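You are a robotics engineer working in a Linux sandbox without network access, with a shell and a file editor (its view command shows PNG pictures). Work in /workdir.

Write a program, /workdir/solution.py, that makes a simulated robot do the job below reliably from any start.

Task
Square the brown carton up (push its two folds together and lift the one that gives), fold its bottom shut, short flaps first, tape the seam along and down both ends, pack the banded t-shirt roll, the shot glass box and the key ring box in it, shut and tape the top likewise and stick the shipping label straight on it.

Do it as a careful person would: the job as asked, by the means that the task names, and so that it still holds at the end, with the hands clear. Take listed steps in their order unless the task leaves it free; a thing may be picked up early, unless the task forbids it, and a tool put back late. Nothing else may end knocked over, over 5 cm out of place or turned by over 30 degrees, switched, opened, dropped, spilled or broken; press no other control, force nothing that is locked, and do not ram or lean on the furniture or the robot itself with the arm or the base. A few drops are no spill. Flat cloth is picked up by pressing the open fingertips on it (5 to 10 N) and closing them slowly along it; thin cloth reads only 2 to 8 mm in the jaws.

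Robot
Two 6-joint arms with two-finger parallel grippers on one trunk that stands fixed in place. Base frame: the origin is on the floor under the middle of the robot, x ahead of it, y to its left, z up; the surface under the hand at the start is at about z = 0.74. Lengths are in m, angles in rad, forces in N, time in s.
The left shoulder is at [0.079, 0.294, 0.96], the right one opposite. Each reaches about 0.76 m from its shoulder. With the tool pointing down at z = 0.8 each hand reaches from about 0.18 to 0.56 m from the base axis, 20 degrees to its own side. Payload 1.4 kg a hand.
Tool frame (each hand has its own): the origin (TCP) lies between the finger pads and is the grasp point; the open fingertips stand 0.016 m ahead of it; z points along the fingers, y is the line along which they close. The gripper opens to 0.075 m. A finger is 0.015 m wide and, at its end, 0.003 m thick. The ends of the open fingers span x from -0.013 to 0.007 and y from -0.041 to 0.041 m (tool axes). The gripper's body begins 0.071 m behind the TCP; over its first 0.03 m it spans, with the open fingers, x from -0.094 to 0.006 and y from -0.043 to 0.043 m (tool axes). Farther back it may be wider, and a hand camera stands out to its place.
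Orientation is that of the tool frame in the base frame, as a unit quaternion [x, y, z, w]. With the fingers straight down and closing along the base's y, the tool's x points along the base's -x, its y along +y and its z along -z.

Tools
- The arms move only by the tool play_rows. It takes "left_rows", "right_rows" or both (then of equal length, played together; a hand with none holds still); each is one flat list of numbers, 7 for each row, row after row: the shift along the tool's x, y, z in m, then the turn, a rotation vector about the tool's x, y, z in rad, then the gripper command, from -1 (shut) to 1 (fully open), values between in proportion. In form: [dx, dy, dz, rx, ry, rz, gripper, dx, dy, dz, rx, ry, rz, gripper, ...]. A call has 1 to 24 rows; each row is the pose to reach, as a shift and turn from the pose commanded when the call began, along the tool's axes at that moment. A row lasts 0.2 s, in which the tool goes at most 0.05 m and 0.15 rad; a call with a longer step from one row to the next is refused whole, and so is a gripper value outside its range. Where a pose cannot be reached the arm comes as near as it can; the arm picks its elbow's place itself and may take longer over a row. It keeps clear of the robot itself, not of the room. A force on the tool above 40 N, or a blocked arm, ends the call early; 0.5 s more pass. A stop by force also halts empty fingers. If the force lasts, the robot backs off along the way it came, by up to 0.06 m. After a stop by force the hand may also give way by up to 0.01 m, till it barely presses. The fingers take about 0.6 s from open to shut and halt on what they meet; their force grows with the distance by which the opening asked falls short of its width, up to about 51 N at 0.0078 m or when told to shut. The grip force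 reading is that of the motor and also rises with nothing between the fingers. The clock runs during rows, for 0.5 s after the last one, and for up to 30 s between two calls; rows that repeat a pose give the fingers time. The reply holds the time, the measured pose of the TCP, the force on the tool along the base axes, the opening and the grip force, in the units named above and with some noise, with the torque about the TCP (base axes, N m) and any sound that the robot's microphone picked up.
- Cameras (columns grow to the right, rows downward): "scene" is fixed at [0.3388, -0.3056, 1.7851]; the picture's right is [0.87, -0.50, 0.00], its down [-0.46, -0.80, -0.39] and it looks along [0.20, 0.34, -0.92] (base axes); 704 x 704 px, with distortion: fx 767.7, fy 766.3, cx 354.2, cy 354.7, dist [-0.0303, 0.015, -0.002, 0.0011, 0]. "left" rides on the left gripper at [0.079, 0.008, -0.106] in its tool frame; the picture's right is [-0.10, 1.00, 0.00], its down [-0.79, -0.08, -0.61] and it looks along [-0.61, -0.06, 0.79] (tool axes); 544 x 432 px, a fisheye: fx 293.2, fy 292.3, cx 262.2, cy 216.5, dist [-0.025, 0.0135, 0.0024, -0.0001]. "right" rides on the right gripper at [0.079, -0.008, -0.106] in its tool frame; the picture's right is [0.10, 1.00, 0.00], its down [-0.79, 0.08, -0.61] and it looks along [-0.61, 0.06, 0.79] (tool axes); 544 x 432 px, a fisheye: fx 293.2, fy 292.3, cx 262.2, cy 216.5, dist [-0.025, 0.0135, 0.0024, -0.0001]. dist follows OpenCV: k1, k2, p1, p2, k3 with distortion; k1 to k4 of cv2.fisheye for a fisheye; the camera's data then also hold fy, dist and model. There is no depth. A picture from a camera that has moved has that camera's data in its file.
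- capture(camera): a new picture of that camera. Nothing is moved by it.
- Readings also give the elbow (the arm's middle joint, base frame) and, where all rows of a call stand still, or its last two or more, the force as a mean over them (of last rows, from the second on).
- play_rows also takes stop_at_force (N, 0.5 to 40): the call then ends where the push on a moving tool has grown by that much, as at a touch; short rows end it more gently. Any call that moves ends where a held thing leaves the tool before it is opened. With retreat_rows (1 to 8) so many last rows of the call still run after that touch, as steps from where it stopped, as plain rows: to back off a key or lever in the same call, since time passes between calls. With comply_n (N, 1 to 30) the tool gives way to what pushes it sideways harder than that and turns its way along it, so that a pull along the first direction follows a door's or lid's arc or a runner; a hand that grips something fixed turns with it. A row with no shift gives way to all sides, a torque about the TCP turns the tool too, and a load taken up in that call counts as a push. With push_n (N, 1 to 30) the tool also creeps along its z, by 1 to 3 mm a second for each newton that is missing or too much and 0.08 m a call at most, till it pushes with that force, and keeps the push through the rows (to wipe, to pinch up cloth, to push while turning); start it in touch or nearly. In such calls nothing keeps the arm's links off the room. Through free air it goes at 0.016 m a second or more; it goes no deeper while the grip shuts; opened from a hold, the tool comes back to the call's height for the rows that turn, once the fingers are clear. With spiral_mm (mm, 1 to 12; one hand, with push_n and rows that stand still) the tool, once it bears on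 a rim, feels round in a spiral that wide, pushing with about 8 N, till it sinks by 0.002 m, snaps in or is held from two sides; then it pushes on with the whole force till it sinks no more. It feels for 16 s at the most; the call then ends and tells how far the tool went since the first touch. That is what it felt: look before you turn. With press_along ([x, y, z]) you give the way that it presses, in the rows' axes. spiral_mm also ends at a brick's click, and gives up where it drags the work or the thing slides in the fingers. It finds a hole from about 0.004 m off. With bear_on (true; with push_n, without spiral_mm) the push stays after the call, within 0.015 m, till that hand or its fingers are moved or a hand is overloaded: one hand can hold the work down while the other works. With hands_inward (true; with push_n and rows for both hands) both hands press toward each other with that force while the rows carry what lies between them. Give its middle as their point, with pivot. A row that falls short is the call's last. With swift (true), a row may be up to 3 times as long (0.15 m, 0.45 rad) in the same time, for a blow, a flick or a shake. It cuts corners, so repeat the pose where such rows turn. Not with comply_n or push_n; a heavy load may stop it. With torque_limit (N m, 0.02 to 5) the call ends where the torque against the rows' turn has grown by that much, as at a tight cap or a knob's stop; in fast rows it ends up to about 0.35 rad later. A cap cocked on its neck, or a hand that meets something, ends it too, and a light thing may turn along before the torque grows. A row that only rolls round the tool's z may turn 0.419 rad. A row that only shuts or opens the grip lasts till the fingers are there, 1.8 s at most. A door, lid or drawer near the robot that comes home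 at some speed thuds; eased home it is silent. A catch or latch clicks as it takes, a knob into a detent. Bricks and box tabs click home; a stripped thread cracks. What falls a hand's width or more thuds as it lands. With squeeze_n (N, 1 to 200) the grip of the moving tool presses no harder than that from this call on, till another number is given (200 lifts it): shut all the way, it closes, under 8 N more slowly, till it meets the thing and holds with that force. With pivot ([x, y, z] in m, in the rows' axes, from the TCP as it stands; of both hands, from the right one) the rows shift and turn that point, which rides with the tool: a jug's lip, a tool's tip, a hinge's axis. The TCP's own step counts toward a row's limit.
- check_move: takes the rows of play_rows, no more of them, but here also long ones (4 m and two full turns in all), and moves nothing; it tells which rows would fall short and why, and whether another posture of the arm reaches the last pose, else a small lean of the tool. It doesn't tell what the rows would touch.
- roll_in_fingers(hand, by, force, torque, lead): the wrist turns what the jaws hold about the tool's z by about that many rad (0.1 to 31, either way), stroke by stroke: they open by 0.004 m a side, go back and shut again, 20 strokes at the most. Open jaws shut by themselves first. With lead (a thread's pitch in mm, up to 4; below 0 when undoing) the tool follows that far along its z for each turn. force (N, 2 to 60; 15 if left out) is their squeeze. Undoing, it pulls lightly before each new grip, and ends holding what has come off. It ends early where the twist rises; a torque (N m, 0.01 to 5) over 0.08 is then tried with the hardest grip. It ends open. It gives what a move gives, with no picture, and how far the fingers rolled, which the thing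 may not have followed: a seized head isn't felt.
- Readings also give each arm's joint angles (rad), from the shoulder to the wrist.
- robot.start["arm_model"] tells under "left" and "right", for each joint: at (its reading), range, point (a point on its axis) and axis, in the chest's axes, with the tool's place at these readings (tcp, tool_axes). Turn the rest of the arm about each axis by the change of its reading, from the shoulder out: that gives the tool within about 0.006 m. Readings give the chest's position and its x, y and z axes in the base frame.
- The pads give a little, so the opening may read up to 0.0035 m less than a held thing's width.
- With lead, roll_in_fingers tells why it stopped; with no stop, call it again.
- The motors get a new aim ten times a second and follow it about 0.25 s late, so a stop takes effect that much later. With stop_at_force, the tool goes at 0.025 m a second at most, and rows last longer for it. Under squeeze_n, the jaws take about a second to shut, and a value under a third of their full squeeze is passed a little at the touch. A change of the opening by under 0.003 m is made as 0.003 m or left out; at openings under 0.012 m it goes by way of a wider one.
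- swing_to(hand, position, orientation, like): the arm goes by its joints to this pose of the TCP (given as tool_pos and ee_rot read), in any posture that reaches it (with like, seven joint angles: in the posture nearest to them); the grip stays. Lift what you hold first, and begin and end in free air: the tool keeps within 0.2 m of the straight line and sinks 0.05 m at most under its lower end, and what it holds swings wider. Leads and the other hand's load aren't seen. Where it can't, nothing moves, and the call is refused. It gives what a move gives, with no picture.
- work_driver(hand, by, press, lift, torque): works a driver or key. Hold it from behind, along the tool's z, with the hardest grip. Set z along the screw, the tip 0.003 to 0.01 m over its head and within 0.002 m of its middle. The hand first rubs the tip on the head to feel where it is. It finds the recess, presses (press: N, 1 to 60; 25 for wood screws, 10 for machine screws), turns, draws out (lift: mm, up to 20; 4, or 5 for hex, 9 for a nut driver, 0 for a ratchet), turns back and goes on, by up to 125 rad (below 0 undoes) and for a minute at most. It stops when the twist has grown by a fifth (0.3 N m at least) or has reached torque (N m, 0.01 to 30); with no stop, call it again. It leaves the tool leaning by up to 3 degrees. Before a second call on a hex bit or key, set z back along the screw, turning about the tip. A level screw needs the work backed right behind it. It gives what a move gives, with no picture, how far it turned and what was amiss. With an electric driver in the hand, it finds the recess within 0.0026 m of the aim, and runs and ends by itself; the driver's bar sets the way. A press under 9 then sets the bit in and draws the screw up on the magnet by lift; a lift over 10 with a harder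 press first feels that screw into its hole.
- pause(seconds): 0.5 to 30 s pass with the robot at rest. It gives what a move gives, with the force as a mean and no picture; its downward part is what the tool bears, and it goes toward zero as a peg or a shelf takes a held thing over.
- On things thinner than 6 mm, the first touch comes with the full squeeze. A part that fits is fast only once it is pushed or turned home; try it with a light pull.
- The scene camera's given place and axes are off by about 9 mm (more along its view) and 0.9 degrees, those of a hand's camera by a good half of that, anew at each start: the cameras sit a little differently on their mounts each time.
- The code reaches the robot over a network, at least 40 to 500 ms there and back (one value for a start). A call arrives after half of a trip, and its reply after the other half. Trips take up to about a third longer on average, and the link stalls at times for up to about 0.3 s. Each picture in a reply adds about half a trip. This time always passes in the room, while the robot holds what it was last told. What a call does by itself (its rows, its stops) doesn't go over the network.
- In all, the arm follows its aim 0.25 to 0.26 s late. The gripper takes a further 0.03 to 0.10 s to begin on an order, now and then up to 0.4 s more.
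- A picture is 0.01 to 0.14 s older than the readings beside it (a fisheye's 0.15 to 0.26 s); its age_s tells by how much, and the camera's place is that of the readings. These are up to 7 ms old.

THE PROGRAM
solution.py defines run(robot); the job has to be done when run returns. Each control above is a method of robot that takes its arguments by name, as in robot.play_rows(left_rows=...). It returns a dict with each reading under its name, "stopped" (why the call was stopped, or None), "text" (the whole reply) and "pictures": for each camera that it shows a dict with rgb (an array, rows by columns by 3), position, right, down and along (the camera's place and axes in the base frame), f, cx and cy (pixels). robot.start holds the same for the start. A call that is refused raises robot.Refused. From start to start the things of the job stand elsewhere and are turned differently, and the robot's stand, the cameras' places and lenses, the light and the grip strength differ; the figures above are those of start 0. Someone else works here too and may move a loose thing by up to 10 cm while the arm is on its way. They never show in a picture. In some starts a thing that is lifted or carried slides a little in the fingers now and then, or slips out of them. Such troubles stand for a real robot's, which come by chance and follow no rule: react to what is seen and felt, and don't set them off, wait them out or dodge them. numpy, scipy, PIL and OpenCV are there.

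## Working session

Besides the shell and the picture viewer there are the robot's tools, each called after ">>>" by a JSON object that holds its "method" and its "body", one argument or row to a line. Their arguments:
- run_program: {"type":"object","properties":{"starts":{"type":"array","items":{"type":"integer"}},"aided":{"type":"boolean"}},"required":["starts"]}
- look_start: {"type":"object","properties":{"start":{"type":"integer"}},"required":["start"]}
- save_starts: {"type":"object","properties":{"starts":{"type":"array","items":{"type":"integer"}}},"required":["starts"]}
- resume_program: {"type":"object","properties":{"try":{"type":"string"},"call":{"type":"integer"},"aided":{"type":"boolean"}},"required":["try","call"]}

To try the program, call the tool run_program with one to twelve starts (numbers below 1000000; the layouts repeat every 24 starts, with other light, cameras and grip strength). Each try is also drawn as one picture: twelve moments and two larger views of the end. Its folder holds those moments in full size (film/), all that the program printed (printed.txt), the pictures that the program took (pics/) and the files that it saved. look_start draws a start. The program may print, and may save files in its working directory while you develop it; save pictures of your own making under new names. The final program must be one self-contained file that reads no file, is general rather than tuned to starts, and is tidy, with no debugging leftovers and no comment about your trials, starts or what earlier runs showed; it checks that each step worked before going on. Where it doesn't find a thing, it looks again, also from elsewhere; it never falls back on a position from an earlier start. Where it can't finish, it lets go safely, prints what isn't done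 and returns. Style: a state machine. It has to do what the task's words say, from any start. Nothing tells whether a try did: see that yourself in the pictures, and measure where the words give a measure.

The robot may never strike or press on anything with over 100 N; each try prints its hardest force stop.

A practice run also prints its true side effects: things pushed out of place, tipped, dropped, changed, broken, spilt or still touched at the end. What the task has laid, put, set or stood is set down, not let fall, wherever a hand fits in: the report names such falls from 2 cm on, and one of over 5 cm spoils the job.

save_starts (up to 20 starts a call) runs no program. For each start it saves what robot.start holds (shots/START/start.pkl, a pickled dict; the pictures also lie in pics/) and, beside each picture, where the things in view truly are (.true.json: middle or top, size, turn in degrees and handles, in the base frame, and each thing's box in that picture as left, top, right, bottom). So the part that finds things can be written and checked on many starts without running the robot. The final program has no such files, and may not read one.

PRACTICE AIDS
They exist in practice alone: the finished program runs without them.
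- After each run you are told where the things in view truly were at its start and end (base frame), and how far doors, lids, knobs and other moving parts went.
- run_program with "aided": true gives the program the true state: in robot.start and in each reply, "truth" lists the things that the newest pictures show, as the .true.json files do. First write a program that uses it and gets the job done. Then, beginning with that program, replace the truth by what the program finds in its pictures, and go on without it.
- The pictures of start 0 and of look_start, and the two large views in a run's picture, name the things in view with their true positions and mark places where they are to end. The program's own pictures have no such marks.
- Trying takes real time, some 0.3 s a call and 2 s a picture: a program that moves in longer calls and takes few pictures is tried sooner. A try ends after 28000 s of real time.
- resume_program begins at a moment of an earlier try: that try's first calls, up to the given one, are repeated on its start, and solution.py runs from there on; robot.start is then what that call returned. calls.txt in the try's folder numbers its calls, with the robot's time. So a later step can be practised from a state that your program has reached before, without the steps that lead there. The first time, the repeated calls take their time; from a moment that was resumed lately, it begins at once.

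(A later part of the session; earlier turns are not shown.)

```bash
cd /workdir; cat src/8_job.py | sed -n 421,800p
```

```text
    def stand_up(self):
        """Takes the tube by its upper bottom flap and stands it up, bottom upward."""
        right, carton = self.right, self.carton
        goal = carton.at(level(*LATCH_SPOT[:2], TABLE + 0.125, LATCH_SPOT[2]))

        def way(along, lean, flip, askew):
            poses = []
            for t, lift in ((0, 0), (0, 0.06), (0.25, 0.075), (0.5, 0.075), (0.75, 0.06), (1, 0.03), (1, 0)):
                flap = carton.at(raised(blend(carton.frame, goal.frame, t), lift)).flap(3, 0)
                poses.append(pinch_pose(flap, along, lean, flip, 0.054, askew + t * (5 - askew)))
            return [backed(poses[0], 0.055), *poses, backed(poses[-1], 0.05)]

        options = itertools.product(np.arange(-0.025, 0.051, 0.0125), range(20, 51, 5), (1, -1), (10, 14, 18, 22))
        best = choose(right, way, options, self.room(CARTON), hand_balls(0.02),
                      lambda along, lean, flip, askew: 2 * abs(along) + 0.002 * lean + 0.012 * askew)
        note("stand", best)
        before, grip, *lifted, down, after = way(*best)
        self.rest(self.left)
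        self.travel(right, before, 0.06, 0.015)
        right.move(grip, step=0.015)
        if right.grip(0) < 0.0012:
            raise Trouble("the flap is not in the jaws")
        right.move(lifted, step=0.025, turn=5)
        right.move(down, step=0.01, hold=1)
        right.grip(0.04)
        right.move(after)
        self.carton = goal
        if not self.find_carton().standing:
            raise Trouble("the carton does not stand")
        self.steps_done = 1
        return "fetch_gun"

    def move_gun(self, goal):
        """Carries the gun to a place, with a change of grip on the way if no one grip suits both ends."""
        left, room, grips = self.left, self.room(GUN), [carry_grip(lean) for lean in range(0, 61, 5)]

        def eases(place):
            poses = [[T, backed(T, 0.065), raised(T, 0.06)] for T in place @ grips]
            return np.minimum(ease(left, poses, room, hand_balls(0.03)), 0.35) - 0.002 * np.arange(len(grips))

        for _ in range(4):
            place, stop = self.find(GUN), goal
            if near(place, goal, 0.02, 8):
                return
            here, there = eases(place), eases(goal)
            if np.minimum(here, there).max() < min(0.2, here.max() - 0.05, there.max() - 0.05):
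                spots = grid(np.arange(0.42, 0.6, 0.015), np.arange(0.2, 0.37, 0.015), np.arange(0, 71, 10))
                stop = self.free_spot(GUN, spots, blend(place, goal, 0.5), left, [[grips[np.argmax(end)]] for end in (here, there)], room)
            self.pick_up(GUN, left, lambda T: grips[np.argmax(np.minimum(eases(T), eases(stop)))])
            self.set_down(left, stop)
        raise Trouble("the tape gun does not get to its place")

    def fetch_gun(self):
        """Lays the tape gun where the left hand can take it the way that taping needs."""
        self.move_gun(self.gun_stand)
        return "close"

    def close(self):
        """Looks how far the flaps at the upper end are folded."""
        short = min(self.find_carton().flaps[k] for k in SHORT_FLAPS)
        return "fold_short" if short < 40 else "latch" if short < 75 else "shut_long"

    def at_spot(self, spot):
        return near(self.carton.frame, level(spot[0], spot[1], self.carton.frame[2, 3], spot[2]), 0.016, 4.5)

    def fold(self, arm, k, spot, angle=None):
        """Pinches a flap, slides the carton by it to a spot, and breaks its crease by bending it to the angle."""
        here = self.carton
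        there = here if self.at_spot(spot) else here.at(level(spot[0], spot[1], here.frame[2, 3], spot[2]))
        now = here.flaps[k]
        last = now if angle is None else angle

        def poses(*option):
            first, *later = (pinch_pose(flap, *option) for flap in (here.flap(k), there.flap(k), there.flap(k, last)))
            return [backed(first, 0.045), first, *later]

        span = 0.08 if k in LONG_FLAPS else 0.03
        options = list(itertools.product(np.linspace(-span, span, 5), range(-50, 51, 10), (1, -1)))
        if k in LONG_FLAPS and angle:
            options = [(-0.093, lean, 1) for lean in (54, 58, 62, 66, 70)]
        options = [option for option in options if arm.reach(poses(*option)[:2]).min() > 0.08]
        if not options:
            raise Trouble(f"the {arm.name} hand cannot reach the flap")
        room = Room(self.room(CARTON).boxes + there.boxes(k), self.clutter)
        grip = choose(arm, lambda *o: poses(*o)[2:], options, room, hand_balls(0.004), lambda along, lean, flip: 0.001 * abs(lean) + 0.5 * abs(along))
        note("fold", arm.name, k, grip)
        self.rest(arm.other)
        self.travel(arm, poses(*grip)[0], 0.05, 0.015)
        arm.move(poses(*grip)[1], step=0.02)
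        if arm.grip(0) < 0.0012:
            raise Trouble("the flap is not in the jaws")
        if there is not here:
            way = [raised(pinch_pose(here.at(blend(here.frame, there.frame, t)).flap(k), *grip), 0.004) for t in (0.25, 0.5, 0.75, 1)]
            arm.move(way, step=0.02, turn=4.5)
            arm.settle(way[-1])
            self.carton = there
        if angle is not None:
            arm.move([pinch_pose(there.flap(k, a), *grip) for a in np.linspace(now, angle, 9)[1:]], hold=2)
            last = max(now, angle / 2)
            arm.move([pinch_pose(there.flap(k, a), *grip) for a in np.linspace(angle, last, 4)[1:]])
        arm.grip(0.04)
        arm.move(backed(pinch_pose(there.flap(k, last), *grip), 0.05))
        self.carton = there.folded(k, last)
        self.find_carton()

    def fold_short(self):
        """Breaks the creases of the short flaps and sweeps both in past square, so that they stay half shut."""
        for k in SHORT_FLAPS:
            if self.carton.flaps[k] < 15:
                self.fold(self.left, k, LATCH_SPOT, 50)
        if not self.at_spot(LATCH_SPOT):
            self.fold(self.right, 3, LATCH_SPOT)
        carton = self.carton
        if min(carton.flaps[k] for k in SHORT_FLAPS) < 12:
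            raise Trouble("a short flap's crease has not given")

        def fingers(arm, angles):
            s, k = arm.side, 0 if arm is self.left else 2
            axes = [rot(X, -7.5 - 2.5 * s) @ axes_zx([-s * sin(22 - 0.07 * a), 0, -cos(22 - 0.07 * a)], Y) for a in angles]
            return [tip(on_flap(carton, k, a, 0.025 * s), carton.frame[:3, :3] @ R) for a, R in zip(angles, axes)]

        for arm in self.arms:
            self.travel(arm, fingers(arm, [5])[0], 0.0, 0.012)
        self.rig.go({arm: fingers(arm, range(10, 106, 5)) for arm in self.arms}, hold=2)
        check("swept")
        self.rig.go({arm: fingers(arm, range(95, 34, -10)) for arm in self.arms})
        self.carton = carton.folded(0, 53).folded(2, 53)
        if min(self.find_carton().flaps[k] for k in SHORT_FLAPS) < 40:
            raise Trouble("a short flap has sprung back")
        return "latch"

    def latch(self):
        """Holds both short flaps down with the left fingers while the first long flap is folded over their edges."""
        left, right, carton, F = self.left, self.right, self.carton, self.carton.frame

        def skid(height):
            return F @ tip([-0.058, -0.028, 0.047 + height], axes_zx([-cos(47), 0, -sin(47)], UP), FINGERTIP - 0.013 * X)

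        def pinch(angle):
            return pinch_pose(carton.flap(1, angle), 0.085, -68, -1)

        def finger(angle):
            return tip(on_flap(carton, 1, angle, -0.04), F[:3, :3] @ axes_zx([-0.5, -0.6, -1], Y))

        self.rest(right)
        self.travel(left, skid(0.06), 0.0, 0.012)
        left.load = Load(point=np.array([-0.05, 0, -0.025]))
        left.move([skid(0.04), skid(0.02), skid(-0.008)], [ORIGIN, -3 * UP, -5 * UP], step=0.008)
        self.carton = carton.folded(0, 90).folded(2, 90)
        check("skid")
        now = carton.flaps[1]
        self.travel(right, raised(backed(pinch(now), 0.01), 0.035), 0.05, 0.012)
        right.move(pinch(now), step=0.02)
        if right.grip(0) < 0.0012:
            raise Trouble("the flap is not in the jaws")
        right.move([pinch(a) for a in np.linspace(now, 72, 12)[1:]], hold=2)
        self.carton = self.carton.folded(1, 70)
        check("bent")
        left.move(skid(0.075), ORIGIN, step=0.02)
        left.load = Load()
        self.travel(left, raised(finger(70), 0.025), 0.0, 0.012)
        left.move([finger(72)] * 2, [ORIGIN, flap_push(carton, 1, 72, 5)], step=0.008)
        check("finger")
        right.grip(0.016)
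        right.move(backed(pinch(72), 0.045), step=0.02)
        left.move([finger(80), finger(90)], [flap_push(carton, 1, 80, 6), -7 * UP], step=0.008, hold=2)
        check("pressed")
        left.move([finger(a) for a in (80, 60, 40, 25)], ORIGIN)
        self.carton = self.carton.folded(1, 40).folded(0, 86).folded(2, 86)
        if min(self.find_carton().flaps[k] for k in SHORT_FLAPS) < 75:
            raise Trouble("a short flap has not stayed under the long one")
        return "shut_long"

    def shut_long(self):
        """Folds both long flaps down and holds them with the right fingers astride the seam."""
        self.find(GUN)
        self.find_carton()
        if not self.at_spot(TAPE_SPOT):
            self.fold(self.right, 3, TAPE_SPOT)
        if self.carton.flaps[3] < (30 if self.to_pack else 22):
            self.fold(self.right, 3, TAPE_SPOT, 77 if self.to_pack else 65)
        left, right, carton, F = self.left, self.right, self.carton, self.carton.frame

        def finger(angle):
            return tip(on_flap(carton, 1, angle, 0.055, 0.06), F[:3, :3] @ axes_zx([0.4, -0.9, -1], Y))

        def fork(angle):
            return hold_pose(F, apply(inv(F), on_flap(carton, 3, angle, 0.067, 0.056)) + heading(145) * HOLD_JAWS / 2, 55, 42)

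        self.rest(right)
        self.travel(left, moved(finger(carton.flaps[1] - 15), 0.01 * F[:3, 1]), 0.0, 0.015)
        self.travel(right, raised(fork(carton.flaps[3] - 10), 0.04), HOLD_JAWS, 0.015)
        right.move(fork(carton.flaps[3] - 10), step=0.02)
        steps = (((38, 0), (30, 0)), ((50, 2), (40, 1.5)), ((60, 3), (46, 2.5)), ((75, 4.5), (46, 2.5)), ((90, 7), (46, 2.5)),
                 ((90, 7), (60, 3.5)), ((90, 7), (75, 4.5)), ((90, 7), (90, 7)))
        self.rig.go({left: [finger(a) for (a, _), _ in steps], right: [fork(a) for _, (a, _) in steps]}, step=0.006,
                    push={left: [flap_push(carton, 1, *step) for step, _ in steps], right: [flap_push(carton, 3, *step) for _, step in steps]})
        check("shut")
        self.rig.go({}, push={left: ORIGIN, right: -14 * UP})
        left.move(raised(finger(85), 0.05))
        self.carton = replace(carton, shear=0.0, flaps=(90.0,) * 4)
        if min(self.find_carton([left], find_held_shut).flaps) < 75:
            raise Trouble("a long flap is not down")
        return "tape"

    def tape(self):
        """Lays one strip up the near end, along the seam and down the far end, while the right hand holds the carton."""
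        left, right, S = self.left, self.right, raised(self.carton.frame, HALF_HIGH)
        self.pick_up(GUN, left, lambda place: TAPE_GRIP, [left])
        stroke, hold = Stroke(left, self.eyes, S), hold_pose(S, [-0.055, -0.005, 0], 45, 55)
        self.travel(left, stroke.pose(*Stroke.WAY_IN[0]))
        try:
            stroke.up_near_end()
            right.move([right.goal, raised(right.goal, 0.03)], ORIGIN, step=0.02)
            self.travel(right, hold_pose(S, [-0.07, -0.10, 0.03], 55, 45), margin=0.012)
            stroke.along_seam()
            self.travel(right, raised(hold, 0.025), margin=0.012)
            right.move([hold, hold], [ORIGIN, -14 * UP], step=0.008)
            stroke.down_far_end()
        except Trouble:
            stroke.withdraw()
            raise
        right.move([right.goal, raised(right.goal, 0.04)], ORIGIN, step=0.02)
        self.set_down(left, self.gun_stand)
        carton = self.find_carton()
        note("taped", seam_taped(self.view, carton))
        if min(carton.flaps) < 80 or seam_taped(self.view, carton) < 0.85:
            raise Trouble("the tape does not cover the seam")
        self.steps_done += 1
        return "turn_over" if self.to_pack else "return_gun"

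    def turn_over(self):
        """Clamps the carton between both hands above its middle and rolls it over onto its taped bottom."""
        if min(self.find_carton().flaps) < 75:
            return "pack"
        F = self.carton.frame

        def fingers(arm, stop, out=0.0):
            x, y, z, yaw, turn, slope = stop
            axes = rot(Y, turn - 7) @ axes_zy([0, -cos(slope), -sin(slope)], X) if arm is self.left else axes_zx([0.23, 0.82, -0.52], -X)
            return level(x, y, z, yaw) @ tip([0, arm.side * (HALF_WIDE + BOARD / 2 + out), 0], axes, FINGERTIP - 0.003 * X)

        def press(arm, stop):
            return -12 * arm.side * heading(stop[3] + 90) + 0.6 * UP

        first = np.array([*F[:2, 3], F[2, 3] - 0.042, yaw_of(F), 0, 30])
        stops = np.vstack([first, ROLL_WAY])
        stops = [a + t * (b - a) for a, b in zip(stops, stops[1:]) for t in (0.25, 0.5, 0.75, 1)]
        for arm, jaws in zip(self.arms, (0.06, 0.0)):
            self.travel(arm, fingers(arm, first, 0.03), jaws)
        self.rig.go({arm: fingers(arm, first) for arm in self.arms}, step=0.01)
        self.rig.go({}, hold=2, push={arm: press(arm, first) for arm in self.arms})
        self.rig.go({arm: [fingers(arm, stop) for stop in stops] for arm in self.arms}, step=0.015, turn=5.7,
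                    push={arm: [press(arm, stop) for stop in stops] for arm in self.arms})
        check("rolled")
        self.rig.go({}, push=dict.fromkeys(self.arms, ORIGIN))
        self.rig.go({arm: fingers(arm, stops[-1], 0.03) for arm in self.arms}, step=0.015)
        self.carton = self.carton.reversed().at(level(0.355, 0.04, TABLE + HALF_HIGH, 5))
        if min(self.find_carton().under) < 75:
            raise Trouble("the carton has not come over")
        return "pack"

    def pack(self):
        """Lays the roll along the right wall and stacks the two boxes along the left one."""
        if not self.to_pack:
            self.steps_done = 3
            return "close"
        name = self.to_pack[0]
        good = GOODS[name]
        arm = getattr(self, good.hand)
        self.find(name)
        inside = level(*self.find_carton().frame[:2, 3], TABLE + 2 * BOARD, yaw_of(self.carton.frame))

        def grip_for(place):
            return max((packing_grip(good, flip) for flip in (0, 180)), key=lambda grip: arm.reach([place @ grip, raised(place @ grip, 0.07)]).min())

        self.rest(arm.other)
        self.pick_up(name, arm, grip_for)
        low = sum(other.size[2] for n, other in GOODS.items() if n not in self.to_pack and other.hand == good.hand) + good.grip_height + 0.003
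        stops = ((0, 0, 0.225, -10, 15), (-0.02, 0.5, 0.13, 5, good.lean), (-0.02, 0.7, 0.09, 9, good.lean),
                 (-0.007, 0.85, 0.06, 8, good.lean), (-0.01, 1, 0, 7, good.lean))

        def way_in(steeper):
            return [inside @ pose([x, -arm.side * share * good.side, max(z, low)], rot(X, -arm.side * lean) @ rot(Y, pitch - steeper * (z > 0)) @ DOWN)
                    for x, share, z, pitch, lean in stops]

        way = way_in(*choose(arm, way_in, grid((0, 4, 8)), self.room(CARTON), hand_balls(0), lambda steeper: 0.02 * steeper))
        self.travel(arm, way[0], margin=0.015)
        arm.move(way[1:4], step=0.015)
        arm.move(way[4], step=0.01, hold=1)
        note("low", arm.at[:3, 3] - way[4][:3, 3])
        arm.load = Load()
        arm.grip(arm.opening + 0.012)
        arm.held = None
        self.to_pack.pop(0)
        arm.move(way[3::-1], step=0.02)
        return "pack"

    def return_gun(self):
        self.move_gun(self.gun_home)
        self.steps_done = 5
        return "label"

    def label(self):
        """Peels the label off by its free end, lays it on the carton far end first, and holds it while the fingers slide out."""
        left, right, S = self.left, self.right, label_spot(self.find_carton())
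        if label_error(self.view, S) is not None:
            return "wipe"
        L, goal = self.find(LABEL), S @ pose(-0.002 * X)
        end, free = np.array([-LABEL_LENGTH / 2 + 0.017, 0, 0]), LABEL_LENGTH - 0.017

        def nip_place(slope):
            chord = free - 0.002 * slope / 40
            return np.array([LABEL_LENGTH / 2 - chord * cos(slope), 0, chord * sin(slope)])

        def lay(slope, askew, flip, jaws=0.0):
            return nip_pose(goal, nip_place(slope), 24, askew, flip, jaws)

        def way_in(*option):
            return [backed(nip_pose(L, end, *option), back) for back in (0.04, 0)]

        holds = [hold for hold in itertools.product(range(-30, 41, 10), (1, -1))
                 if right.reach([lay(40, *hold), moved(lay(4, *hold), -0.04 * goal[:3, 0])]).min() > 0.12]
        pitch, *hold = choose(right, way_in, [(pitch, *hold) for pitch in range(20, 56, 5) for hold in holds], self.room(LABEL), hand_balls(0.04),
                              lambda pitch, askew, _: 0.006 * abs(pitch - 25) + 0.004 * abs(askew))
        note("label", pitch, hold)
        (before, nip), flip = way_in(pitch, *hold), hold[1]
        self.rest(left, 20)
        self.travel(right, before, 0.04, 0.015)
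        right.move(nip, step=0.01, hold=1)
        right.settle(nip)
        right.grip(0)
        right.move([moved(nip, L[:3, :3] @ shift) for shift in ([-0.003, 0, 0.025], [-0.01, 0, 0.06], [-0.03, 0, 0.12])], step=0.012)
        right.load = Load(np.array([[0, -flip * 0.005, 0.05, 0.035], [0, -flip * 0.02, 0.09, 0.035]]))
        self.travel(right, raised(lay(40, *hold), 0.025), margin=0.015)
        right.load, view = Load(), self.eyes.scene()
        error = label_error(view, goal @ pose(nip_place(40) + 0.025 * UP, rot(Y, 28)) @ pose(-end))
        if error is not None:
            goal = goal @ inv(level(0, error[1, 3], 0, yaw_of(error)))
        elif find_thing(view, LABEL, L) is not None:
            raise Trouble("the label has stayed on its feeder")
        right.move(raised(lay(40, *hold), 0.015), step=0.015)
        right.move([raised(lay(40, *hold), -0.003)] + [lay(slope, *hold) for slope in (30, 20, 12, 4)], step=0.007)
        self.travel(left, wiper_pose(S, 0.015, 0, 0.03), 0.04, 0.015)
        left.move(wiper_pose(S, 0.015, 0), -6 * UP, step=0.01, hold=2)
        right.jaws = 0.012
        right.move(lay(4, *hold, 0.012), hold=3)
        out = moved(lay(4, *hold, 0.012), -0.04 * goal[:3, 0])
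        right.move([out, raised(out, 0.03)], step=0.008)
        self.rest(right, 20)
        left.move(raised(left.goal, 0.012), ORIGIN, step=0.02)
        return "wipe"

    def wipe(self):
        """Wipes the label down from its middle outward."""
        left, S = self.left, label_spot(self.carton)
        self.rest(self.right, 20)
        self.travel(left, wiper_pose(S, 0, 0, 0.012), 0.04, 0.015)
        for y in (0, -0.024, 0.024):
            left.move(wiper_pose(S, 0, y, 0.012), step=0.02)
            left.move([wiper_pose(S, s, y) for s in (0, 0.032, -0.032)], -6 * UP, step=0.01)
            left.move(raised(left.goal, 0.012), ORIGIN, step=0.02)
        self.rest(left, 20)
        return "inspect"

    def inspect(self):
        """Looks whether the label lies straight on the shut carton, with both hands clear."""
        S = label_spot(self.find_carton())
        error = self.search(LABEL, lambda view: label_error(view, S), apply(S, PRINT_LOOK.points[::50] * [1, 1, 0]))
        if abs(yaw_of(error)) > 5:
            print(f"The label is {abs(yaw_of(error)):.0f} degrees askew.")
        for arm in self.arms:
            self.rest(arm, 20)
        self.steps_done = 6
        return None


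def run(robot):
    Job(robot).run()
```

```bash
cd /workdir; cat src/7_bench.py src/3_things.py; cat dev/tshots.py
```

```text
# ------------------------------------------------------------------------------------------------ looking and handling

Held = namedtuple("Held", "name grip home")


def aside_pose(arm, azimuth):
    """A hand drawn in near its shoulder, swung outward by the azimuth."""
    axes = rot(UP, arm.side * azimuth)
    return pose(arm.base + axes @ [0.24, 0, 0.04], axes @ axes_zx([0.3, 0, -1], -X))


def carried(name, grip):
    """The load of a thing that is held by the given grip."""
    back = inv(grip)
    if name == GUN:
        balls = np.column_stack([apply(back, GUN_BALLS[:, :3]), GUN_BALLS[:, 3]])
        return Load(balls, GUN_WEIGHT, apply(back, GUN_MIDDLE), apply(back, ROLLER))
    length, width, height = GOODS[name].size
    centres = apply(back, grid([(width - length) / 2, 0, (length - width) / 2], [0], [height / 2]))
    return Load(np.column_stack([centres, [0.03] * 3]), 1.0, centres[1])


def jaws_for(name):
    return 0.06 if name == GUN else GOODS[name].size[1] + 0.02


class Bench:
    """What is known of the things on the table, and the ways to find them, take them and put them down."""

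    def __init__(self, robot):
        self.rig = Rig(robot)
        self.eyes = Eyes(self.rig)
        self.arms = self.left, self.right = self.rig.arms
        self.carton, self.places, self.clutter, self.view = None, {}, np.zeros(MAP_SHAPE), None

    def room(self, *skip):
        skip += tuple(arm.held.name for arm in self.arms if arm.held)
        boxes = [b for name, T in self.places.items() if name not in skip for b in thing_boxes(name, T)]
        return Room(boxes + (self.carton.boxes() if self.carton and CARTON not in skip else []), self.clutter)

    def travel(self, arm, goal, width=None, margin=0.02):
        arm.travel(goal, self.room(), width, margin)

    def rest(self, arm, azimuth=0):
        if not near(arm.goal, aside_pose(arm, azimuth), 0.02, 8):
            self.travel(arm, aside_pose(arm, azimuth), margin=0.015)

    def clear_view(self, points, arms, allowed=0.03):
        """Swings those of the arms aside that hide the points from the scene camera."""
        for arm in arms:
            if self.eyes.hidden(points, arm) > allowed:
                self.rest(arm, min((0, 20, 40, 60, -15), key=lambda azimuth: 0.0002 * abs(azimuth)
                                   + max(self.eyes.hidden(points, arm, aside_pose(arm, azimuth)), allowed)))

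    def peer(self, arm, target):
        """A picture of a place from a hand's camera."""
        def eye(turn, pitch, distance):
            way = heading(arm.bearing(target) + turn)
            along = way * cos(pitch) - UP * sin(pitch)
            return [tip(target - distance * along, axes_zx(along, -way - UP) @ rot(Y, 18), CAMERA_IN_TOOL)]

        options = itertools.product((0, -25, 25), (40, 55, 70, 85, 100), (0.25, 0.3, 0.35))
        best = choose(arm, eye, options, replace(self.room(), other_arm=arm.other.shape()), hand_balls(WIDE_OPEN),
                      lambda turn, pitch, distance: 0.002 * (abs(turn) + abs(pitch - 80)))
        self.travel(arm, eye(*best)[0], WIDE_OPEN)
        return self.eyes.hand(arm)

    def views(self, points, arms):
        """Views of some points: from above, then with the arms swung right out, then from the hands' cameras."""
        if self.eyes.last.outside(points).mean() < 0.5:
            self.clear_view(points, arms)
            yield self.eyes.scene()
            for arm in arms:
                self.rest(arm, 60)
            yield self.eyes.scene()
        middle = points.mean(0)
        for arm in sorted(arms, key=lambda arm: -arm.side * middle[1]):
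            for shift in ((0, 0), (0.12, 0), (-0.08, 0), (0, 0.13), (0, -0.13)):
                with suppress(Trouble):
                    yield self.peer(arm, middle + [*shift, 0])
            self.rest(arm, 20)

    def search(self, what, finder, points, arms=None):
        for view in self.views(points, self.arms if arms is None else arms):
            found = finder(view)
            if found is not None:
                self.view = view
                return found
        raise Trouble(f"the {what} is not to be seen")

    def find(self, name, arms=None):
        """Finds a loose thing afresh, near where it was last seen."""
        was = self.places[name]
        points = np.vstack([box_points(b, 3) for b in thing_boxes(name, was)])
        self.places[name] = self.search(name, lambda view: find_thing(view, name, was), points, arms)
        return self.places[name]

    def find_carton(self, arms=None, finder=None):
        guess = self.carton
        points = np.vstack([box_points(b, 3) for b in guess.boxes()])
        self.carton = self.search(CARTON, lambda view: (finder or find_carton)(view, guess), points, arms)
        return self.carton

    def approach(self, name, arm, pose_for, width, arms=None):
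        """Brings a hand to the pose that `pose_for` gives for a thing's place, and makes sure that the thing is still there."""
        for _ in range(3):
            place = self.places[name]
            self.travel(arm, pose_for(place), width, 0.015)
            if still_there(self.eyes.hand(arm), name, place) or still_there(self.eyes.scene(), name, place):
                return place
            if near(self.find(name, arms), place, 0.005, 4):
                self.travel(arm, pose_for(place), width, 0.015)
                return place
        raise Trouble(f"the {name} does not stay in its place")

    def pick_up(self, name, arm, grip_for, arms=None):
        """Takes a thing from the table by the grip that `grip_for` gives for its place, and returns that grip."""
        width, squeeze = (HANDLE_WIDTH, 200) if name == GUN else (GOODS[name].size[1], GOODS[name].squeeze)
        place = self.approach(name, arm, lambda T: backed(T @ grip_for(T), 0.065), jaws_for(name), arms)
        grip = grip_for(place)
        arm.move(place @ grip, step=0.02)
        if arm.at[2, 3] - arm.goal[2, 3] > 0.012 or abs(arm.grip(0, squeeze) - width) > 0.006:
            raise Trouble(f"the {name} is not in the jaws")
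        arm.held, arm.load = Held(name, grip, place), carried(name, grip)
        arm.move(raised(place @ grip, 0.06), step=0.02)
        if arm.opening < width - 0.008:
            raise Trouble(f"the {name} has slipped out")
        return grip

    def set_down(self, arm, place):
        name, T = arm.held.name, place @ arm.held.grip
        self.travel(arm, raised(T, 0.05))
        arm.move(raised(T, 0.003), step=0.015)
        arm.load = Load()
        arm.move(raised(T, -0.002), hold=1)
        arm.grip(jaws_for(name))
        arm.held, self.places[name] = None, place
        arm.move(backed(T, 0.065))

    def draw_clear(self, arm):
        """After a setback: lets go of a flap, and draws the hand off whatever it touches."""
        if arm.held and arm.opening < 0.01:
            name, grip, home = arm.held
            self.places[name], arm.held = level(*(arm.at @ inv(grip))[:2, 3], home[2, 3], yaw_of(home)), None
        arm.move(arm.at, ORIGIN)
        if arm.held:
            ways = [moved(arm.at, [0, arm.side * aside, 0.03]) for aside in (0.02, 0)]
        else:
            arm.load = Load()
            arm.grip(max(arm.opening, 0.02))
            ways = [raised(backed(arm.at, back), up) for back, up in ((0.045, 0.015), (0.02, 0.035), (0, 0.04), (0.04, 0))]
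        ways = [T for T in ways if arm.reach(T) > 0.03]
        if ways:
            arm.move(ways[0], step=0.015)

    def let_go(self):
        """Draws both hands clear and sets down what they hold."""
        for arm in self.arms:
            with suppress(Trouble):
                self.draw_clear(arm)
        for arm in self.arms:
            if arm.held:
                with suppress(Trouble):
                    self.rest(arm.other)
                with suppress(Trouble):
                    self.set_down(arm, arm.held.home)

    def free_spot(self, name, spots, liked, arm, grips, room):
        """The place for a thing, of the spots (x, y, yaw), that is clear and near the liked one, and where the hand can
        take it by each kind of grip; `grips` lists for each kind the grips that would do."""
        outline = np.vstack([box_points(b, 4) for b in thing_boxes(name, pose())])
        places = np.array([level(x, y, liked[2, 3], yaw) for x, y, yaw in spots])
        points = outline @ np.swapaxes(places[:, :3, :3], 1, 2) + places[:, None, :3, 3]
        clear = np.minimum(room.distances(points).min((1, 2)), points[..., 0].min(1) - TABLE_EDGE + 0.015)
        cost = 12 * np.maximum(0.025 - clear, 0) + 0.06 * self.eyes.last.outside(points).any(1)
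        cost += np.linalg.norm(spots[:, :2] - liked[:2, 3], axis=1) + 0.0005 * np.abs(wrapped(spots[:, 2] - yaw_of(liked)))
        best = np.argsort(cost)[:1500]
        best = best[clear[best] > 0.003]
        if not len(best):
            raise Trouble(f"there is no room for the {name}")
        tool = hand_balls(jaws_for(name))
        eases = np.min([np.max([ease(arm, places[best, None] @ [grip, raised(grip, 0.06), backed(grip, 0.065)], room, tool)
                                for grip in kind], 0) for kind in grips], 0)
        k = np.argmin(cost[best] + 3 * np.maximum(0.2 - eases, 0))
        note("spot", name, spots[best[k]], round(clear[best[k]], 3), round(eases[k], 2))
        return places[best[k]]


# ------------------------------------------------------------------------------------------------------------ things

HALF_LONG, HALF_WIDE, HALF_HIGH, FLAP, BOARD = 0.1067, 0.0767, 0.053, 0.074, 0.0035
SHORT_FLAPS, LONG_FLAPS = (0, 2), (1, 3)
FLAT_SHEAR = 88.0


@dataclass(frozen=True)
class Carton:
    """The carton. Its frame has x along the seam and z out of the end that is being worked on.

    The sides are numbered from +x round by +y. `flaps` and `under` tell how far the flaps at this end and at the other
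    are folded in; `shear` is how far the walls are from square."""
    frame: np.ndarray
    shear: float = 0.0
    flaps: tuple = (0.0, 0.0, 0.0, 0.0)
    under: tuple = (0.0, 0.0, 0.0, 0.0)

    @property
    def standing(self):
        return self.frame[2, 2] > 0.7

    def hinge(self, k):
        """The frame of a flap's crease: x along it, y inward, z up the wall."""
        across = np.array([sin(self.shear), cos(self.shear), 0.0])
        sign = 1 if k < 2 else -1
        if k in LONG_FLAPS:
            inside, axes = sign * (HALF_WIDE - BOARD / 2) * across + 0.051 * UP, axes_zy(UP, -sign * Y)
        else:
            inside, axes = sign * (HALF_LONG - BOARD / 2) * X + 0.047 * UP, axes_zx(UP, sign * across)
        return self.frame @ pose(inside - BOARD / 2 * axes[:, 1], axes)

    def flap(self, k, angle=None):
        return self.hinge(k) @ pose(axes=rot(X, -(self.flaps[k] if angle is None else angle)))

    def folded(self, k, angle):
        return replace(self, flaps=tuple(float(angle) if i == k else a for i, a in enumerate(self.flaps)))

    def at(self, frame):
        return replace(self, frame=frame)

    def reversed(self):
        """The same carton, with the other end as the one that is being worked on."""
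        order = (0, 3, 2, 1)
        return Carton(self.frame @ pose(axes=rot(X, 180)), -self.shear, tuple(self.under[k] for k in order),
                      tuple(self.flaps[k] for k in order))

    def boxes(self, skip=None):
        """Its shape as obstacles, which may leave one flap out."""
        half = np.array([HALF_LONG + HALF_WIDE * abs(sin(self.shear)), HALF_WIDE * cos(self.shear)]) + 0.003
        shapes = [box(self.frame, [*-half, -HALF_HIGH - FLAP * cos(min(self.under))], [*half, HALF_HIGH])]
        for k in range(4):
            n = 0.105 if k in LONG_FLAPS else 0.074
            if k != skip:
                shapes.append(box(self.flap(k), [-n, -0.002, 0], [n, 0.002, FLAP]))
        return shapes


def lying(x, y, yaw, shear):
    """The carton on a long wall, with the end that is being worked on to the left of the seam's direction."""
    axes = rot(UP, yaw) @ np.column_stack([X, -UP, Y])
    return Carton(pose([x, y, TABLE + BOARD + (HALF_WIDE - BOARD / 2) * cos(shear)], axes), shear)


Good = namedtuple("Good", "size hand grip_height squeeze side lean")
GOODS = {"t-shirt roll": Good((0.15, 0.054, 0.04), "left", 0.026, 15, 0.036, 20),
         "shot glass box": Good((0.088, 0.045, 0.045), "right", 0.032, 15, 0.028, 10),
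         "key ring box": Good((0.09, 0.05, 0.026), "right", 0.024, 15, 0.028, 6)}
CARTON, GUN, LABEL = "carton", "tape gun", "label"

# The gun's frame is in the middle of its handle, with x toward the head and z up while it lies on its side.
GUN_HEIGHT, GUN_WEIGHT, HANDLE_WIDTH, ROLLER_RADIUS = TABLE + 0.029, 3.8, 0.022, 0.0125
ROLLER, ROLL_TOP, GUN_MIDDLE = np.array([[0.234, -0.033, 0.0], [0.127, 0.027, 0.024], [0.115, 0.01, 0.0]])
TAPE_GRIP = pose([0.045, 0, -0.004], axes_zx(-UP, X))
GUN_BALLS = np.array([[-0.045, 0, 0, 0.02], [-0.015, 0, 0, 0.02], [0.015, 0, 0, 0.02], [0.05, 0, 0, 0.02], [0.127, 0.027, 0, 0.058],
                      [0.1, -0.01, -0.018, 0.014], [0.19, -0.015, 0, 0.026], [0.234, -0.033, 0.014, 0.0135],
                      [0.234, -0.033, -0.014, 0.0135]])

# The label's frame is in its middle, with x away from the end that overhangs the feeder.
LABEL_HEIGHT, LABEL_LENGTH, LABEL_WIDTH = TABLE + 0.075, 0.114, 0.076
HEIGHTS = {GUN: GUN_HEIGHT, LABEL: LABEL_HEIGHT}


def thing_boxes(name, T):
    """The shape of a loose thing, or of the label with its feeder, at a pose."""
    if name == GUN:
        return [box(T, [-0.06, -0.012, -0.029], [0.06, 0.012, 0.016]), box(T, [0.06, -0.03, -0.029], [0.185, 0.082, 0.029]),
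                box(T, [0.18, -0.047, -0.029], [0.248, 0.02, 0.029])]
    if name == LABEL:
        return [box(T, [-0.033, -0.06, -0.075], [0.085, 0.06, 0]), box(T, [-0.057, -0.038, -0.002], [0, 0.038, 0])]
    length, width, height = GOODS[name].size
    return [box(T, [-length / 2, -width / 2, 0], [length / 2, width / 2, height])]


exec(open('/workdir/dev/lib.py').read())
from multiprocessing import Pool
ONLY=[n for n in (*LOOKS,'flat') if n[:2] in os.environ.get('ONLY','t- sh ke ta la fl')]
def shot(s):
    st=pickle.load(open('/workdir/shots/%d/start.pkl'%s,'rb'))
    C,Rr=[],[]
    for n,side in SIDE.items():
        L=Links(side); c,r=L.balls(np.array(st[n+'_joint angles'])[[0,1,3,4,5,6]],hand_balls(0.075)); C.append(c); Rr.append(r)
    v=View(st['pictures']['scene'],(np.vstack(C),np.hstack(Rr)+0.008))
    return v,pickle.load(open('/workdir/dev/layouts.pkl','rb'))[s%24]
def one(s):
    v,T=shot(s); out=[]
    for n in ONLY:
        if n=='flat': continue
        t=true_thing(T,n); sp,l=LOOKS[n].find(v); f=True if l>0.74 else None
        vis=None if t is None else v.shows(placed(LOOKS[n].points,np.array([[*t[:2,3],yaw_of(t)]]))[0]).mean()
        e=None if t is None or sp is None else np.array([1000*np.hypot(*(sp[:2]-t[:2,3])),abs(wrapped(sp[2]-yaw_of(t),180 if n in GOODS else 360))])
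        out.append((s,n,vis,l,e,f is not None))
    if 'flat' not in ONLY: return out
    sp,l=FLAT_LOOK.find(v,(0.25,-0.2),(0.68,0.3)); t=tidy_carton(true_carton(T))
    if t is not None:
        t=t.frame; vis=v.shows(placed(FLAT_LOOK.points,np.array([[*t[:2,3],yaw_of(t)]]))[0]).mean()
        out.append((s,'flat',vis,l,None if sp is None else np.array([1000*np.hypot(*(sp[:2]-t[:2,3])),abs(wrapped(sp[2]-yaw_of(t)))]),l>0.5))
    return out
if __name__=='__main__':
    S=[int(a) for a in sys.argv[1:]] or sorted(int(os.path.basename(d)) for d in glob.glob('/workdir/shots/*'))
    cv2.setNumThreads(1)
    with Pool(2) as p: R=sum(p.map(one,S),[])
    pickle.dump(R,open('/workdir/tmp/tshots.pkl','wb'))
    for n in ONLY:
        r=[x for x in R if x[1]==n]; least=0.6 if n==GUN else 0.9; good=[x for x in r if x[2] is not None and x[2]>least]
        print(n,len(good),'likeness',np.percentile([x[3] for x in good],[0,5,50]).round(2),'err',np.percentile([x[4] for x in good if x[4] is not None],[50,90,100],axis=0).round().T.tolist())
        for x in r:
            wrong=x[4] is not None and (x[4][0]>50 or x[4][1]>5)
            if (x[5] and wrong) or (x[2] is not None and x[2]>least and (not x[5] or x[3]<(0.82 if n!='flat' else 0.6))): print('    ',x[0],'vis %.2f l %.2f'%(x[2],x[3]),None if x[4] is None else x[4].round(),x[5])
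        print('     best false',sorted([round(x[3],2) for x in r if x[4] is not None and x[4][0]>60])[-4:])
```

```bash
cd /workdir; OMP_NUM_THREADS=1 OPENBLAS_NUM_THREADS=1 ONLY="fl" timeout 500 python3 dev/tshots.py; cat src/5_eyes_carton.py
```

```text
flat 51 likeness [0.61 0.67 0.73] err [[13.0, 22.0, 31.0], [0.0, 1.0, 180.0]]
     7 vis 0.61 l 0.75 [ 24. 179.] True
     28 vis 0.95 l 0.72 [ 28. 179.] True
     223 vis 0.68 l 0.78 [ 28. 178.] True
     240 vis 0.92 l 0.71 [ 10. 180.] True
     252 vis 0.61 l 0.61 [ 73. 179.] True
     best false [0.41, 0.49, 0.61]
# ------------------------------------------------------------------------------------------------- seeing the carton

FOLDINGS = ((0, 0, 0, 0), (48, 0, 48, 0), (87, 42, 87, 0), (87, 50, 87, 50), (90, 90, 90, 90))


def boards(carton):
    """The four flaps at the worked end, the four at the other and the four walls, each as a corner and two sides."""
    ends, found = (carton, carton.reversed()), []
    for end, k in itertools.product(ends, range(4)):
        found.append((end.flap(k), 0.105 if k in LONG_FLAPS else 0.073, FLAP))
    for k in range(4):
        found.append((carton.hinge(k), *((0.105, -0.102) if k in LONG_FLAPS else (0.075, -0.094))))
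    return np.array([(T[:3, 3] - half * T[:3, 0], 2 * half * T[:3, 0], height * T[:3, 2]) for T, half, height in found])


def edge_points(shapes):
    """Points along the boards' edges and the steps between them, by board, edge (crease, free edge, both sides) and point."""
    corner, u, v = np.moveaxis(shapes, 1, 0)
    starts, sides = np.stack([corner, corner + v, corner, corner + u], 1), np.stack([u, u, v, v], 1)
    points = starts[:, :, None] + sides[:, :, None] * ((np.arange(8) + 0.5) / 8)[:, None]
    return points, np.broadcast_to(sides[:, :, None] / 8, points.shape)


def first_hit(eye, points, shapes):
    """Where the rays to the points first meet one of the boards, as a share of their length."""
    corner, u, v = np.moveaxis(shapes, 1, 0)
    local = np.linalg.inv(np.stack([u, v, np.cross(u, v)], -1))
    start, rays = np.einsum("bij,bj->bi", local, eye - corner), np.einsum("bij,nj->nbi", local, points - eye)
    share = -start[:, 2] / (rays[..., 2] + 1e-12)
    inside = (np.abs(start[:, :2] + share[..., None] * rays[..., :2] - 0.5) < 0.51).all(-1)
    return np.where(inside & (share > 0), share, np.inf).min(1)


def seam_taped(view, carton):
    """The share of the seam, as far as it is in sight, that shows amber between the two long flaps."""
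    points = apply(carton.frame, grid(np.linspace(-0.098, 0.098, 25), (-0.045, -0.01, 0.01, 0.045), [HALF_HIGH])).reshape(-1, 4, 3)
    brown, shown = view.sample(view.brown, points), view.shows(points).all(1)
    return float(np.mean((brown[:, 1:3].min(1) - brown[:, ::3].max(1) > 0.25)[shown])) if shown.sum() > 8 else 0.0


def card_map(view, carton):
    """For each pixel, how much it looks like card in the open: browner than the table around and not much darker."""
    ring = apply(level(*carton.frame[:2, 3], TABLE, 0), [0.22 * heading(a) for a in range(0, 360, 10)])
    ring = ring[view.shows(ring)] if view.shows(ring).any() else ring
    light, brown = view.tones[..., 0] - np.percentile(view.sample(view.tones, ring)[:, 0], 60), view.brown - np.median(view.sample(view.brown, ring))
    return np.clip(np.minimum((light + 1.3) / 0.3, (brown - 0.1) / 0.25), 0, 1).astype(np.float32)


def misfit(view, carton, card):
    """A cost for the area where the picture has no card though a flap should show, or has it though the floor should."""
    if not carton.standing:
        return 0.0
    patches = [(carton.flap(k) @ pose([0, -0.002, FLAP / 2], rot(X, 90)), 0.065, 0.03, 1) for k in range(4)]
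    patches.append((level(*carton.frame[:2, 3], TABLE + 0.012, yaw_of(carton.frame)), 0.085, 0.055, 0))
    shapes, area = boards(carton), 0.0
    for T, half_length, half_width, wanted in patches:
        points = apply(T, grid(np.linspace(-half_length, half_length, 7), np.linspace(-half_width, half_width, 5), [0]))
        shown = (first_hit(view.eye, points, shapes) > 0.998) & view.shows(points)
        area += max(unit(view.eye - T[:3, 3]) @ T[:3, 2], 0) * 0.011 * np.mean(shown * np.abs(wanted - view.sample(card, points)))
    return 30 * area


class Sketch:
    """The edges that a carton would show in a view, and how the picture changes across each of them."""

    OFFSETS = np.linspace(-0.016, 0.016, 33)

    def __init__(self, view, carton):
        self.view, self.carton, shapes = view, carton, boards(carton)
        points, steps = edge_points(shapes)
        marked, cut, faint = np.zeros((3, *points.shape[:3]), bool)
        marked[:8, 1:], cut[:8, 1] = True, True
        faint[:8, 2:], faint[4:8], faint[:4, 1] = True, carton.standing, np.array(carton.flaps)[:, None] > 89
        normals, lengthwise = (np.repeat(unit(v), 32, 0) for v in (np.cross(shapes[:, 1], shapes[:, 2]), shapes[:, 2]))
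        points, steps = points.reshape(-1, 3), steps.reshape(-1, 3)
        if carton.standing:
            shapes = np.vstack([shapes, [(shapes[6, 0] * [1, 1, 0] + TABLE * UP, shapes[6, 1], shapes[4, 0] + shapes[4, 1] - shapes[6, 0])]])
        rays = unit(points - view.eye)
        across = np.cross(steps, rays) + 1e-9
        free = [np.isinf(first_hit(view.eye, points + side * 0.004 * unit(across), shapes)) for side in (1, -1)]
        in_front = (1 - first_hit(view.eye, points, shapes)) * np.linalg.norm(points - view.eye, axis=1) < 0.003
        self.used = used = np.flatnonzero(in_front & (marked.ravel() | free[0] | free[1]) & view.shows(points))
        self.rim, self.cut = (free[0] != free[1])[used], (cut.ravel() & ((lengthwise * rays).sum(1) < -0.5))[used]
        self.needed = self.rim | ~faint.ravel()[used]
        self.across, self.steps = unit(across[used]) * np.where(free[0][used], 1, -1)[:, None], steps[used]
        thickness = (self.rim & ~self.cut) * BOARD / 2 * np.abs((self.across * normals[used]).sum(1))
        self.points, lengths = points[used] + self.across * thickness[:, None], np.linalg.norm(across[used], axis=1)
        # Edges that fall on the same line in the picture share its worth.
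        gaps = (rays[used] - rays[used, None]) * np.linalg.norm(self.points - view.eye, axis=1)[:, None, None]
        aside = (gaps * self.across[:, None]).sum(-1)
        lengthways = np.sqrt(np.maximum((gaps ** 2).sum(-1) - aside ** 2, 0))
        overlap = np.clip((lengths + lengths[:, None]) / 2 - lengthways, 0, np.minimum(lengths, lengths[:, None]))
        self.lengths = lengths ** 2 / (overlap * np.clip(2 - np.abs(aside) / 0.003, 0, 1) * (self.across @ self.across.T) ** 2).sum(1)

    def strengths(self, offsets):
        """For each point and offset across its edge, how clear an edge shows there, from 0 to 1. The outline parts brown
        from grey, a cut edge shows its dark flutes, and any other edge is a step in brightness."""
        def tones_at(shift):
            points = self.points[:, None] + (offsets + shift)[:, None] * self.across[:, None]
            return np.moveaxis(self.view.sample(self.view.tones, points + np.linspace(-0.4, 0.4, 6)[:, None, None, None] * self.steps[:, None]).mean(0), -1, 0)

        (light_in, red_in, yellow_in), (light_out, red_out, yellow_out) = tones_at(-0.0015), tones_at(0.0015)
        fall, step = yellow_in - yellow_out + (red_in - red_out) / 2, np.abs(light_in - light_out)
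        beside = np.array([tones_at(-0.0035)[0], tones_at(0.0035)[0]])
        flutes = 0.75 * beside.min(0) + 0.25 * beside.max(0) - tones_at(0)[0]
        strength = np.maximum(np.where(self.rim[:, None], fall / 0.22, step / 0.2), 0)
        strength = np.where(self.cut[:, None], np.maximum(0.4 * strength, flutes / 0.12), strength)
        return strength ** 2 / (1 + strength ** 2)

    def support(self):
        """The length of the edges that the picture bears out, less a cost for those that should show and do not, and the
        share of these that do."""
        needed = self.lengths * self.needed
        if needed.sum() < 0.3:
            return -1.0, 0.0
        clear = self.strengths(np.array([-0.0015, 0, 0.0015])).max(1)
        return np.where(self.needed, clear - 0.4, np.maximum(clear - 0.4, 0)) @ self.lengths, clear @ needed / needed.sum()

    def placed_best(self, reach, turn):
        """The carton shifted and turned, within the limits, to where its outline best parts brown from grey."""
        F, rim = self.carton.frame, np.flatnonzero(self.rim)[::2]
        shifts = np.arange(-reach, reach + 0.001, 0.01)
        spots, brown = grid(F[0, 3] + shifts, F[1, 3] + shifts, np.arange(-turn, turn + 1, 6)), self.view.brown
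        inner, outer = (self.view.sample(brown, placed(self.points[rim] + side * self.across[rim] - F[:3, 3] * [1, 1, 0], spots)) for side in (-0.008, 0.008))
        x, y, yaw = spots[np.argmax(np.clip(inner - outer, -0.2, 0.6) @ self.lengths[rim] - 0.1 * np.linalg.norm(spots[:, :2] - F[:2, 3], axis=1))]
        return self.carton.at(pose([x, y, F[2, 3]], rot(UP, yaw) @ F[:3, :3]))

    def fitted(self, blur):
        """The carton changed a little, so that its edges fall on those in the picture that are within about `blur`."""
        carton, F = self.carton, self.carton.frame
        shut, stiff = min(carton.flaps) >= 90, carton.shear > 85 or min(carton.under) >= 90
        spread = np.array([0.02, 0.02, 10, 0.5 if shut or stiff else 10, *[5 if carton.standing and not shut else 0.3] * 4])

        def changed(dx, dy, turn, shear, *flaps):
            spot = F[0, 3] + dx, F[1, 3] + dy, yaw_of(F) + turn
            frame = level(*spot[:2], F[2, 3], spot[2]) if carton.standing else lying(*spot, carton.shear + shear).frame
            return Carton(frame, min(carton.shear + shear, FLAT_SHEAR + 1), tuple(np.clip(np.add(carton.flaps, flaps), -30, 91).tolist()), carton.under)

        shapes = [edge_points(boards(changed(*change)))[0].reshape(-1, 3)[self.used] for change in np.vstack([np.zeros(8), -0.02 * np.diag(spread)])]
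        slopes = np.column_stack([((shapes[0] - shape) * self.across).sum(1) / 0.02 for shape in shapes[1:]])
        strengths, change = self.strengths(self.OFFSETS) ** 2, np.zeros(8)
        for width in np.geomspace(blur, 0.0012, 12):
            pull = strengths * np.exp(-0.5 * ((self.OFFSETS - (slopes @ change)[:, None]) / width) ** 2)
            weights = self.lengths * pull.sum(1) / (pull.sum(1) + 0.4) / 0.02 / width ** 2
            targets = pull @ self.OFFSETS / (pull.sum(1) + 1e-9)
            change = np.linalg.solve(slopes.T * weights @ slopes + 3 * np.eye(8), slopes.T @ (weights * targets))
        return changed(*change * spread)


def match_carton(view, guess, reach, turn):
    """Fits a carton to a view. Returns how well it matches, the share of its edges that show, and the carton."""
    sketch = Sketch(view, guess)
    if sketch.lengths[sketch.rim].sum() < 0.25:
        return -1.0, 0.0, guess
    carton = Sketch(view, sketch.placed_best(reach, turn)).fitted(0.007)
    card = card_map(view, carton)

    def worth(k, angle):
        folded = carton.folded(k, angle)
        return Sketch(view, folded).support()[0] - misfit(view, folded, card) + 0.03 * np.exp(-((angle - guess.flaps[k]) / 20) ** 2)

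    for blur in (0.004, 0.002):
        if min(guess.flaps) > 75 and seam_taped(view, carton) > 0.5:
            carton = replace(carton, flaps=(90.0,) * 4)
        elif carton.standing:
            for k in LONG_FLAPS + SHORT_FLAPS:
                over = max(carton.flaps[i] for i in LONG_FLAPS) * (k in SHORT_FLAPS)
                angles = [84 + over / 15] if over > 20 else [carton.flaps[k], *range(-9, 91, 3)]
                carton = carton.folded(k, max(angles, key=lambda angle: worth(k, angle)))
        carton = Sketch(view, carton).fitted(blur)
    score, share = Sketch(view, carton).support()
    return score - misfit(view, carton, card), share, carton


def find_held_shut(view, guess):
    """The carton while a hand holds its flaps down and hides part of it. A long flap that still stands up is told as such."""
    carton = guess
    for blur in (0.008, 0.004, 0.002):
        carton = replace(Sketch(view, carton).fitted(blur), flaps=guess.flaps)
    card, (score, share) = card_map(view, carton), Sketch(view, carton).support()
    raised_flaps = [carton.folded(k, angle) for k in LONG_FLAPS for angle in range(30, 61, 3)]
    gains = [Sketch(view, other).support()[0] - misfit(view, other, card) - score + misfit(view, carton, card) for other in raised_flaps]
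    return raised_flaps[np.argmax(gains)] if max(gains) > 0.05 else carton if share > 0.4 else None


def find_carton(view, guess):
    """The carton: about as it is guessed to be, else farther off, else in any other way that it may have come to rest."""
    x, y, yaw = *guess.frame[:2, 3], yaw_of(guess.frame)
    ends = [c.at(level(x, y, TABLE + (HALF_HIGH if min(c.under) > 75 else 0.125), yaw)) for c in (guess, guess.reversed())
            if min(c.under) > 75 or max(c.under) < 20]
    on_side = [lying(x, y, yaw, shear) for shear in (FLAT_SHEAR, 73, 60, 46, 32, 17, 2, -13) if max(guess.flaps + guess.under) < 20]
    likely, matches = [guess] if guess.standing else on_side, []
    refolded = [replace(guess, flaps=flaps) for flaps in FOLDINGS if guess.standing]
    for shapes, reach, turn, enough in ((likely, 0.04, 18, 0.7), (likely, 0.15, 42, 0.68), (refolded, 0.15, 42, 0.58), (ends + on_side, 0.15, 90, 0.58)):
        matches += [match_carton(view, shape, reach, turn) for shape in shapes]
        _, share, carton = max(matches, key=lambda match: match[0])
        if share > enough:
            return carton
    return None
```

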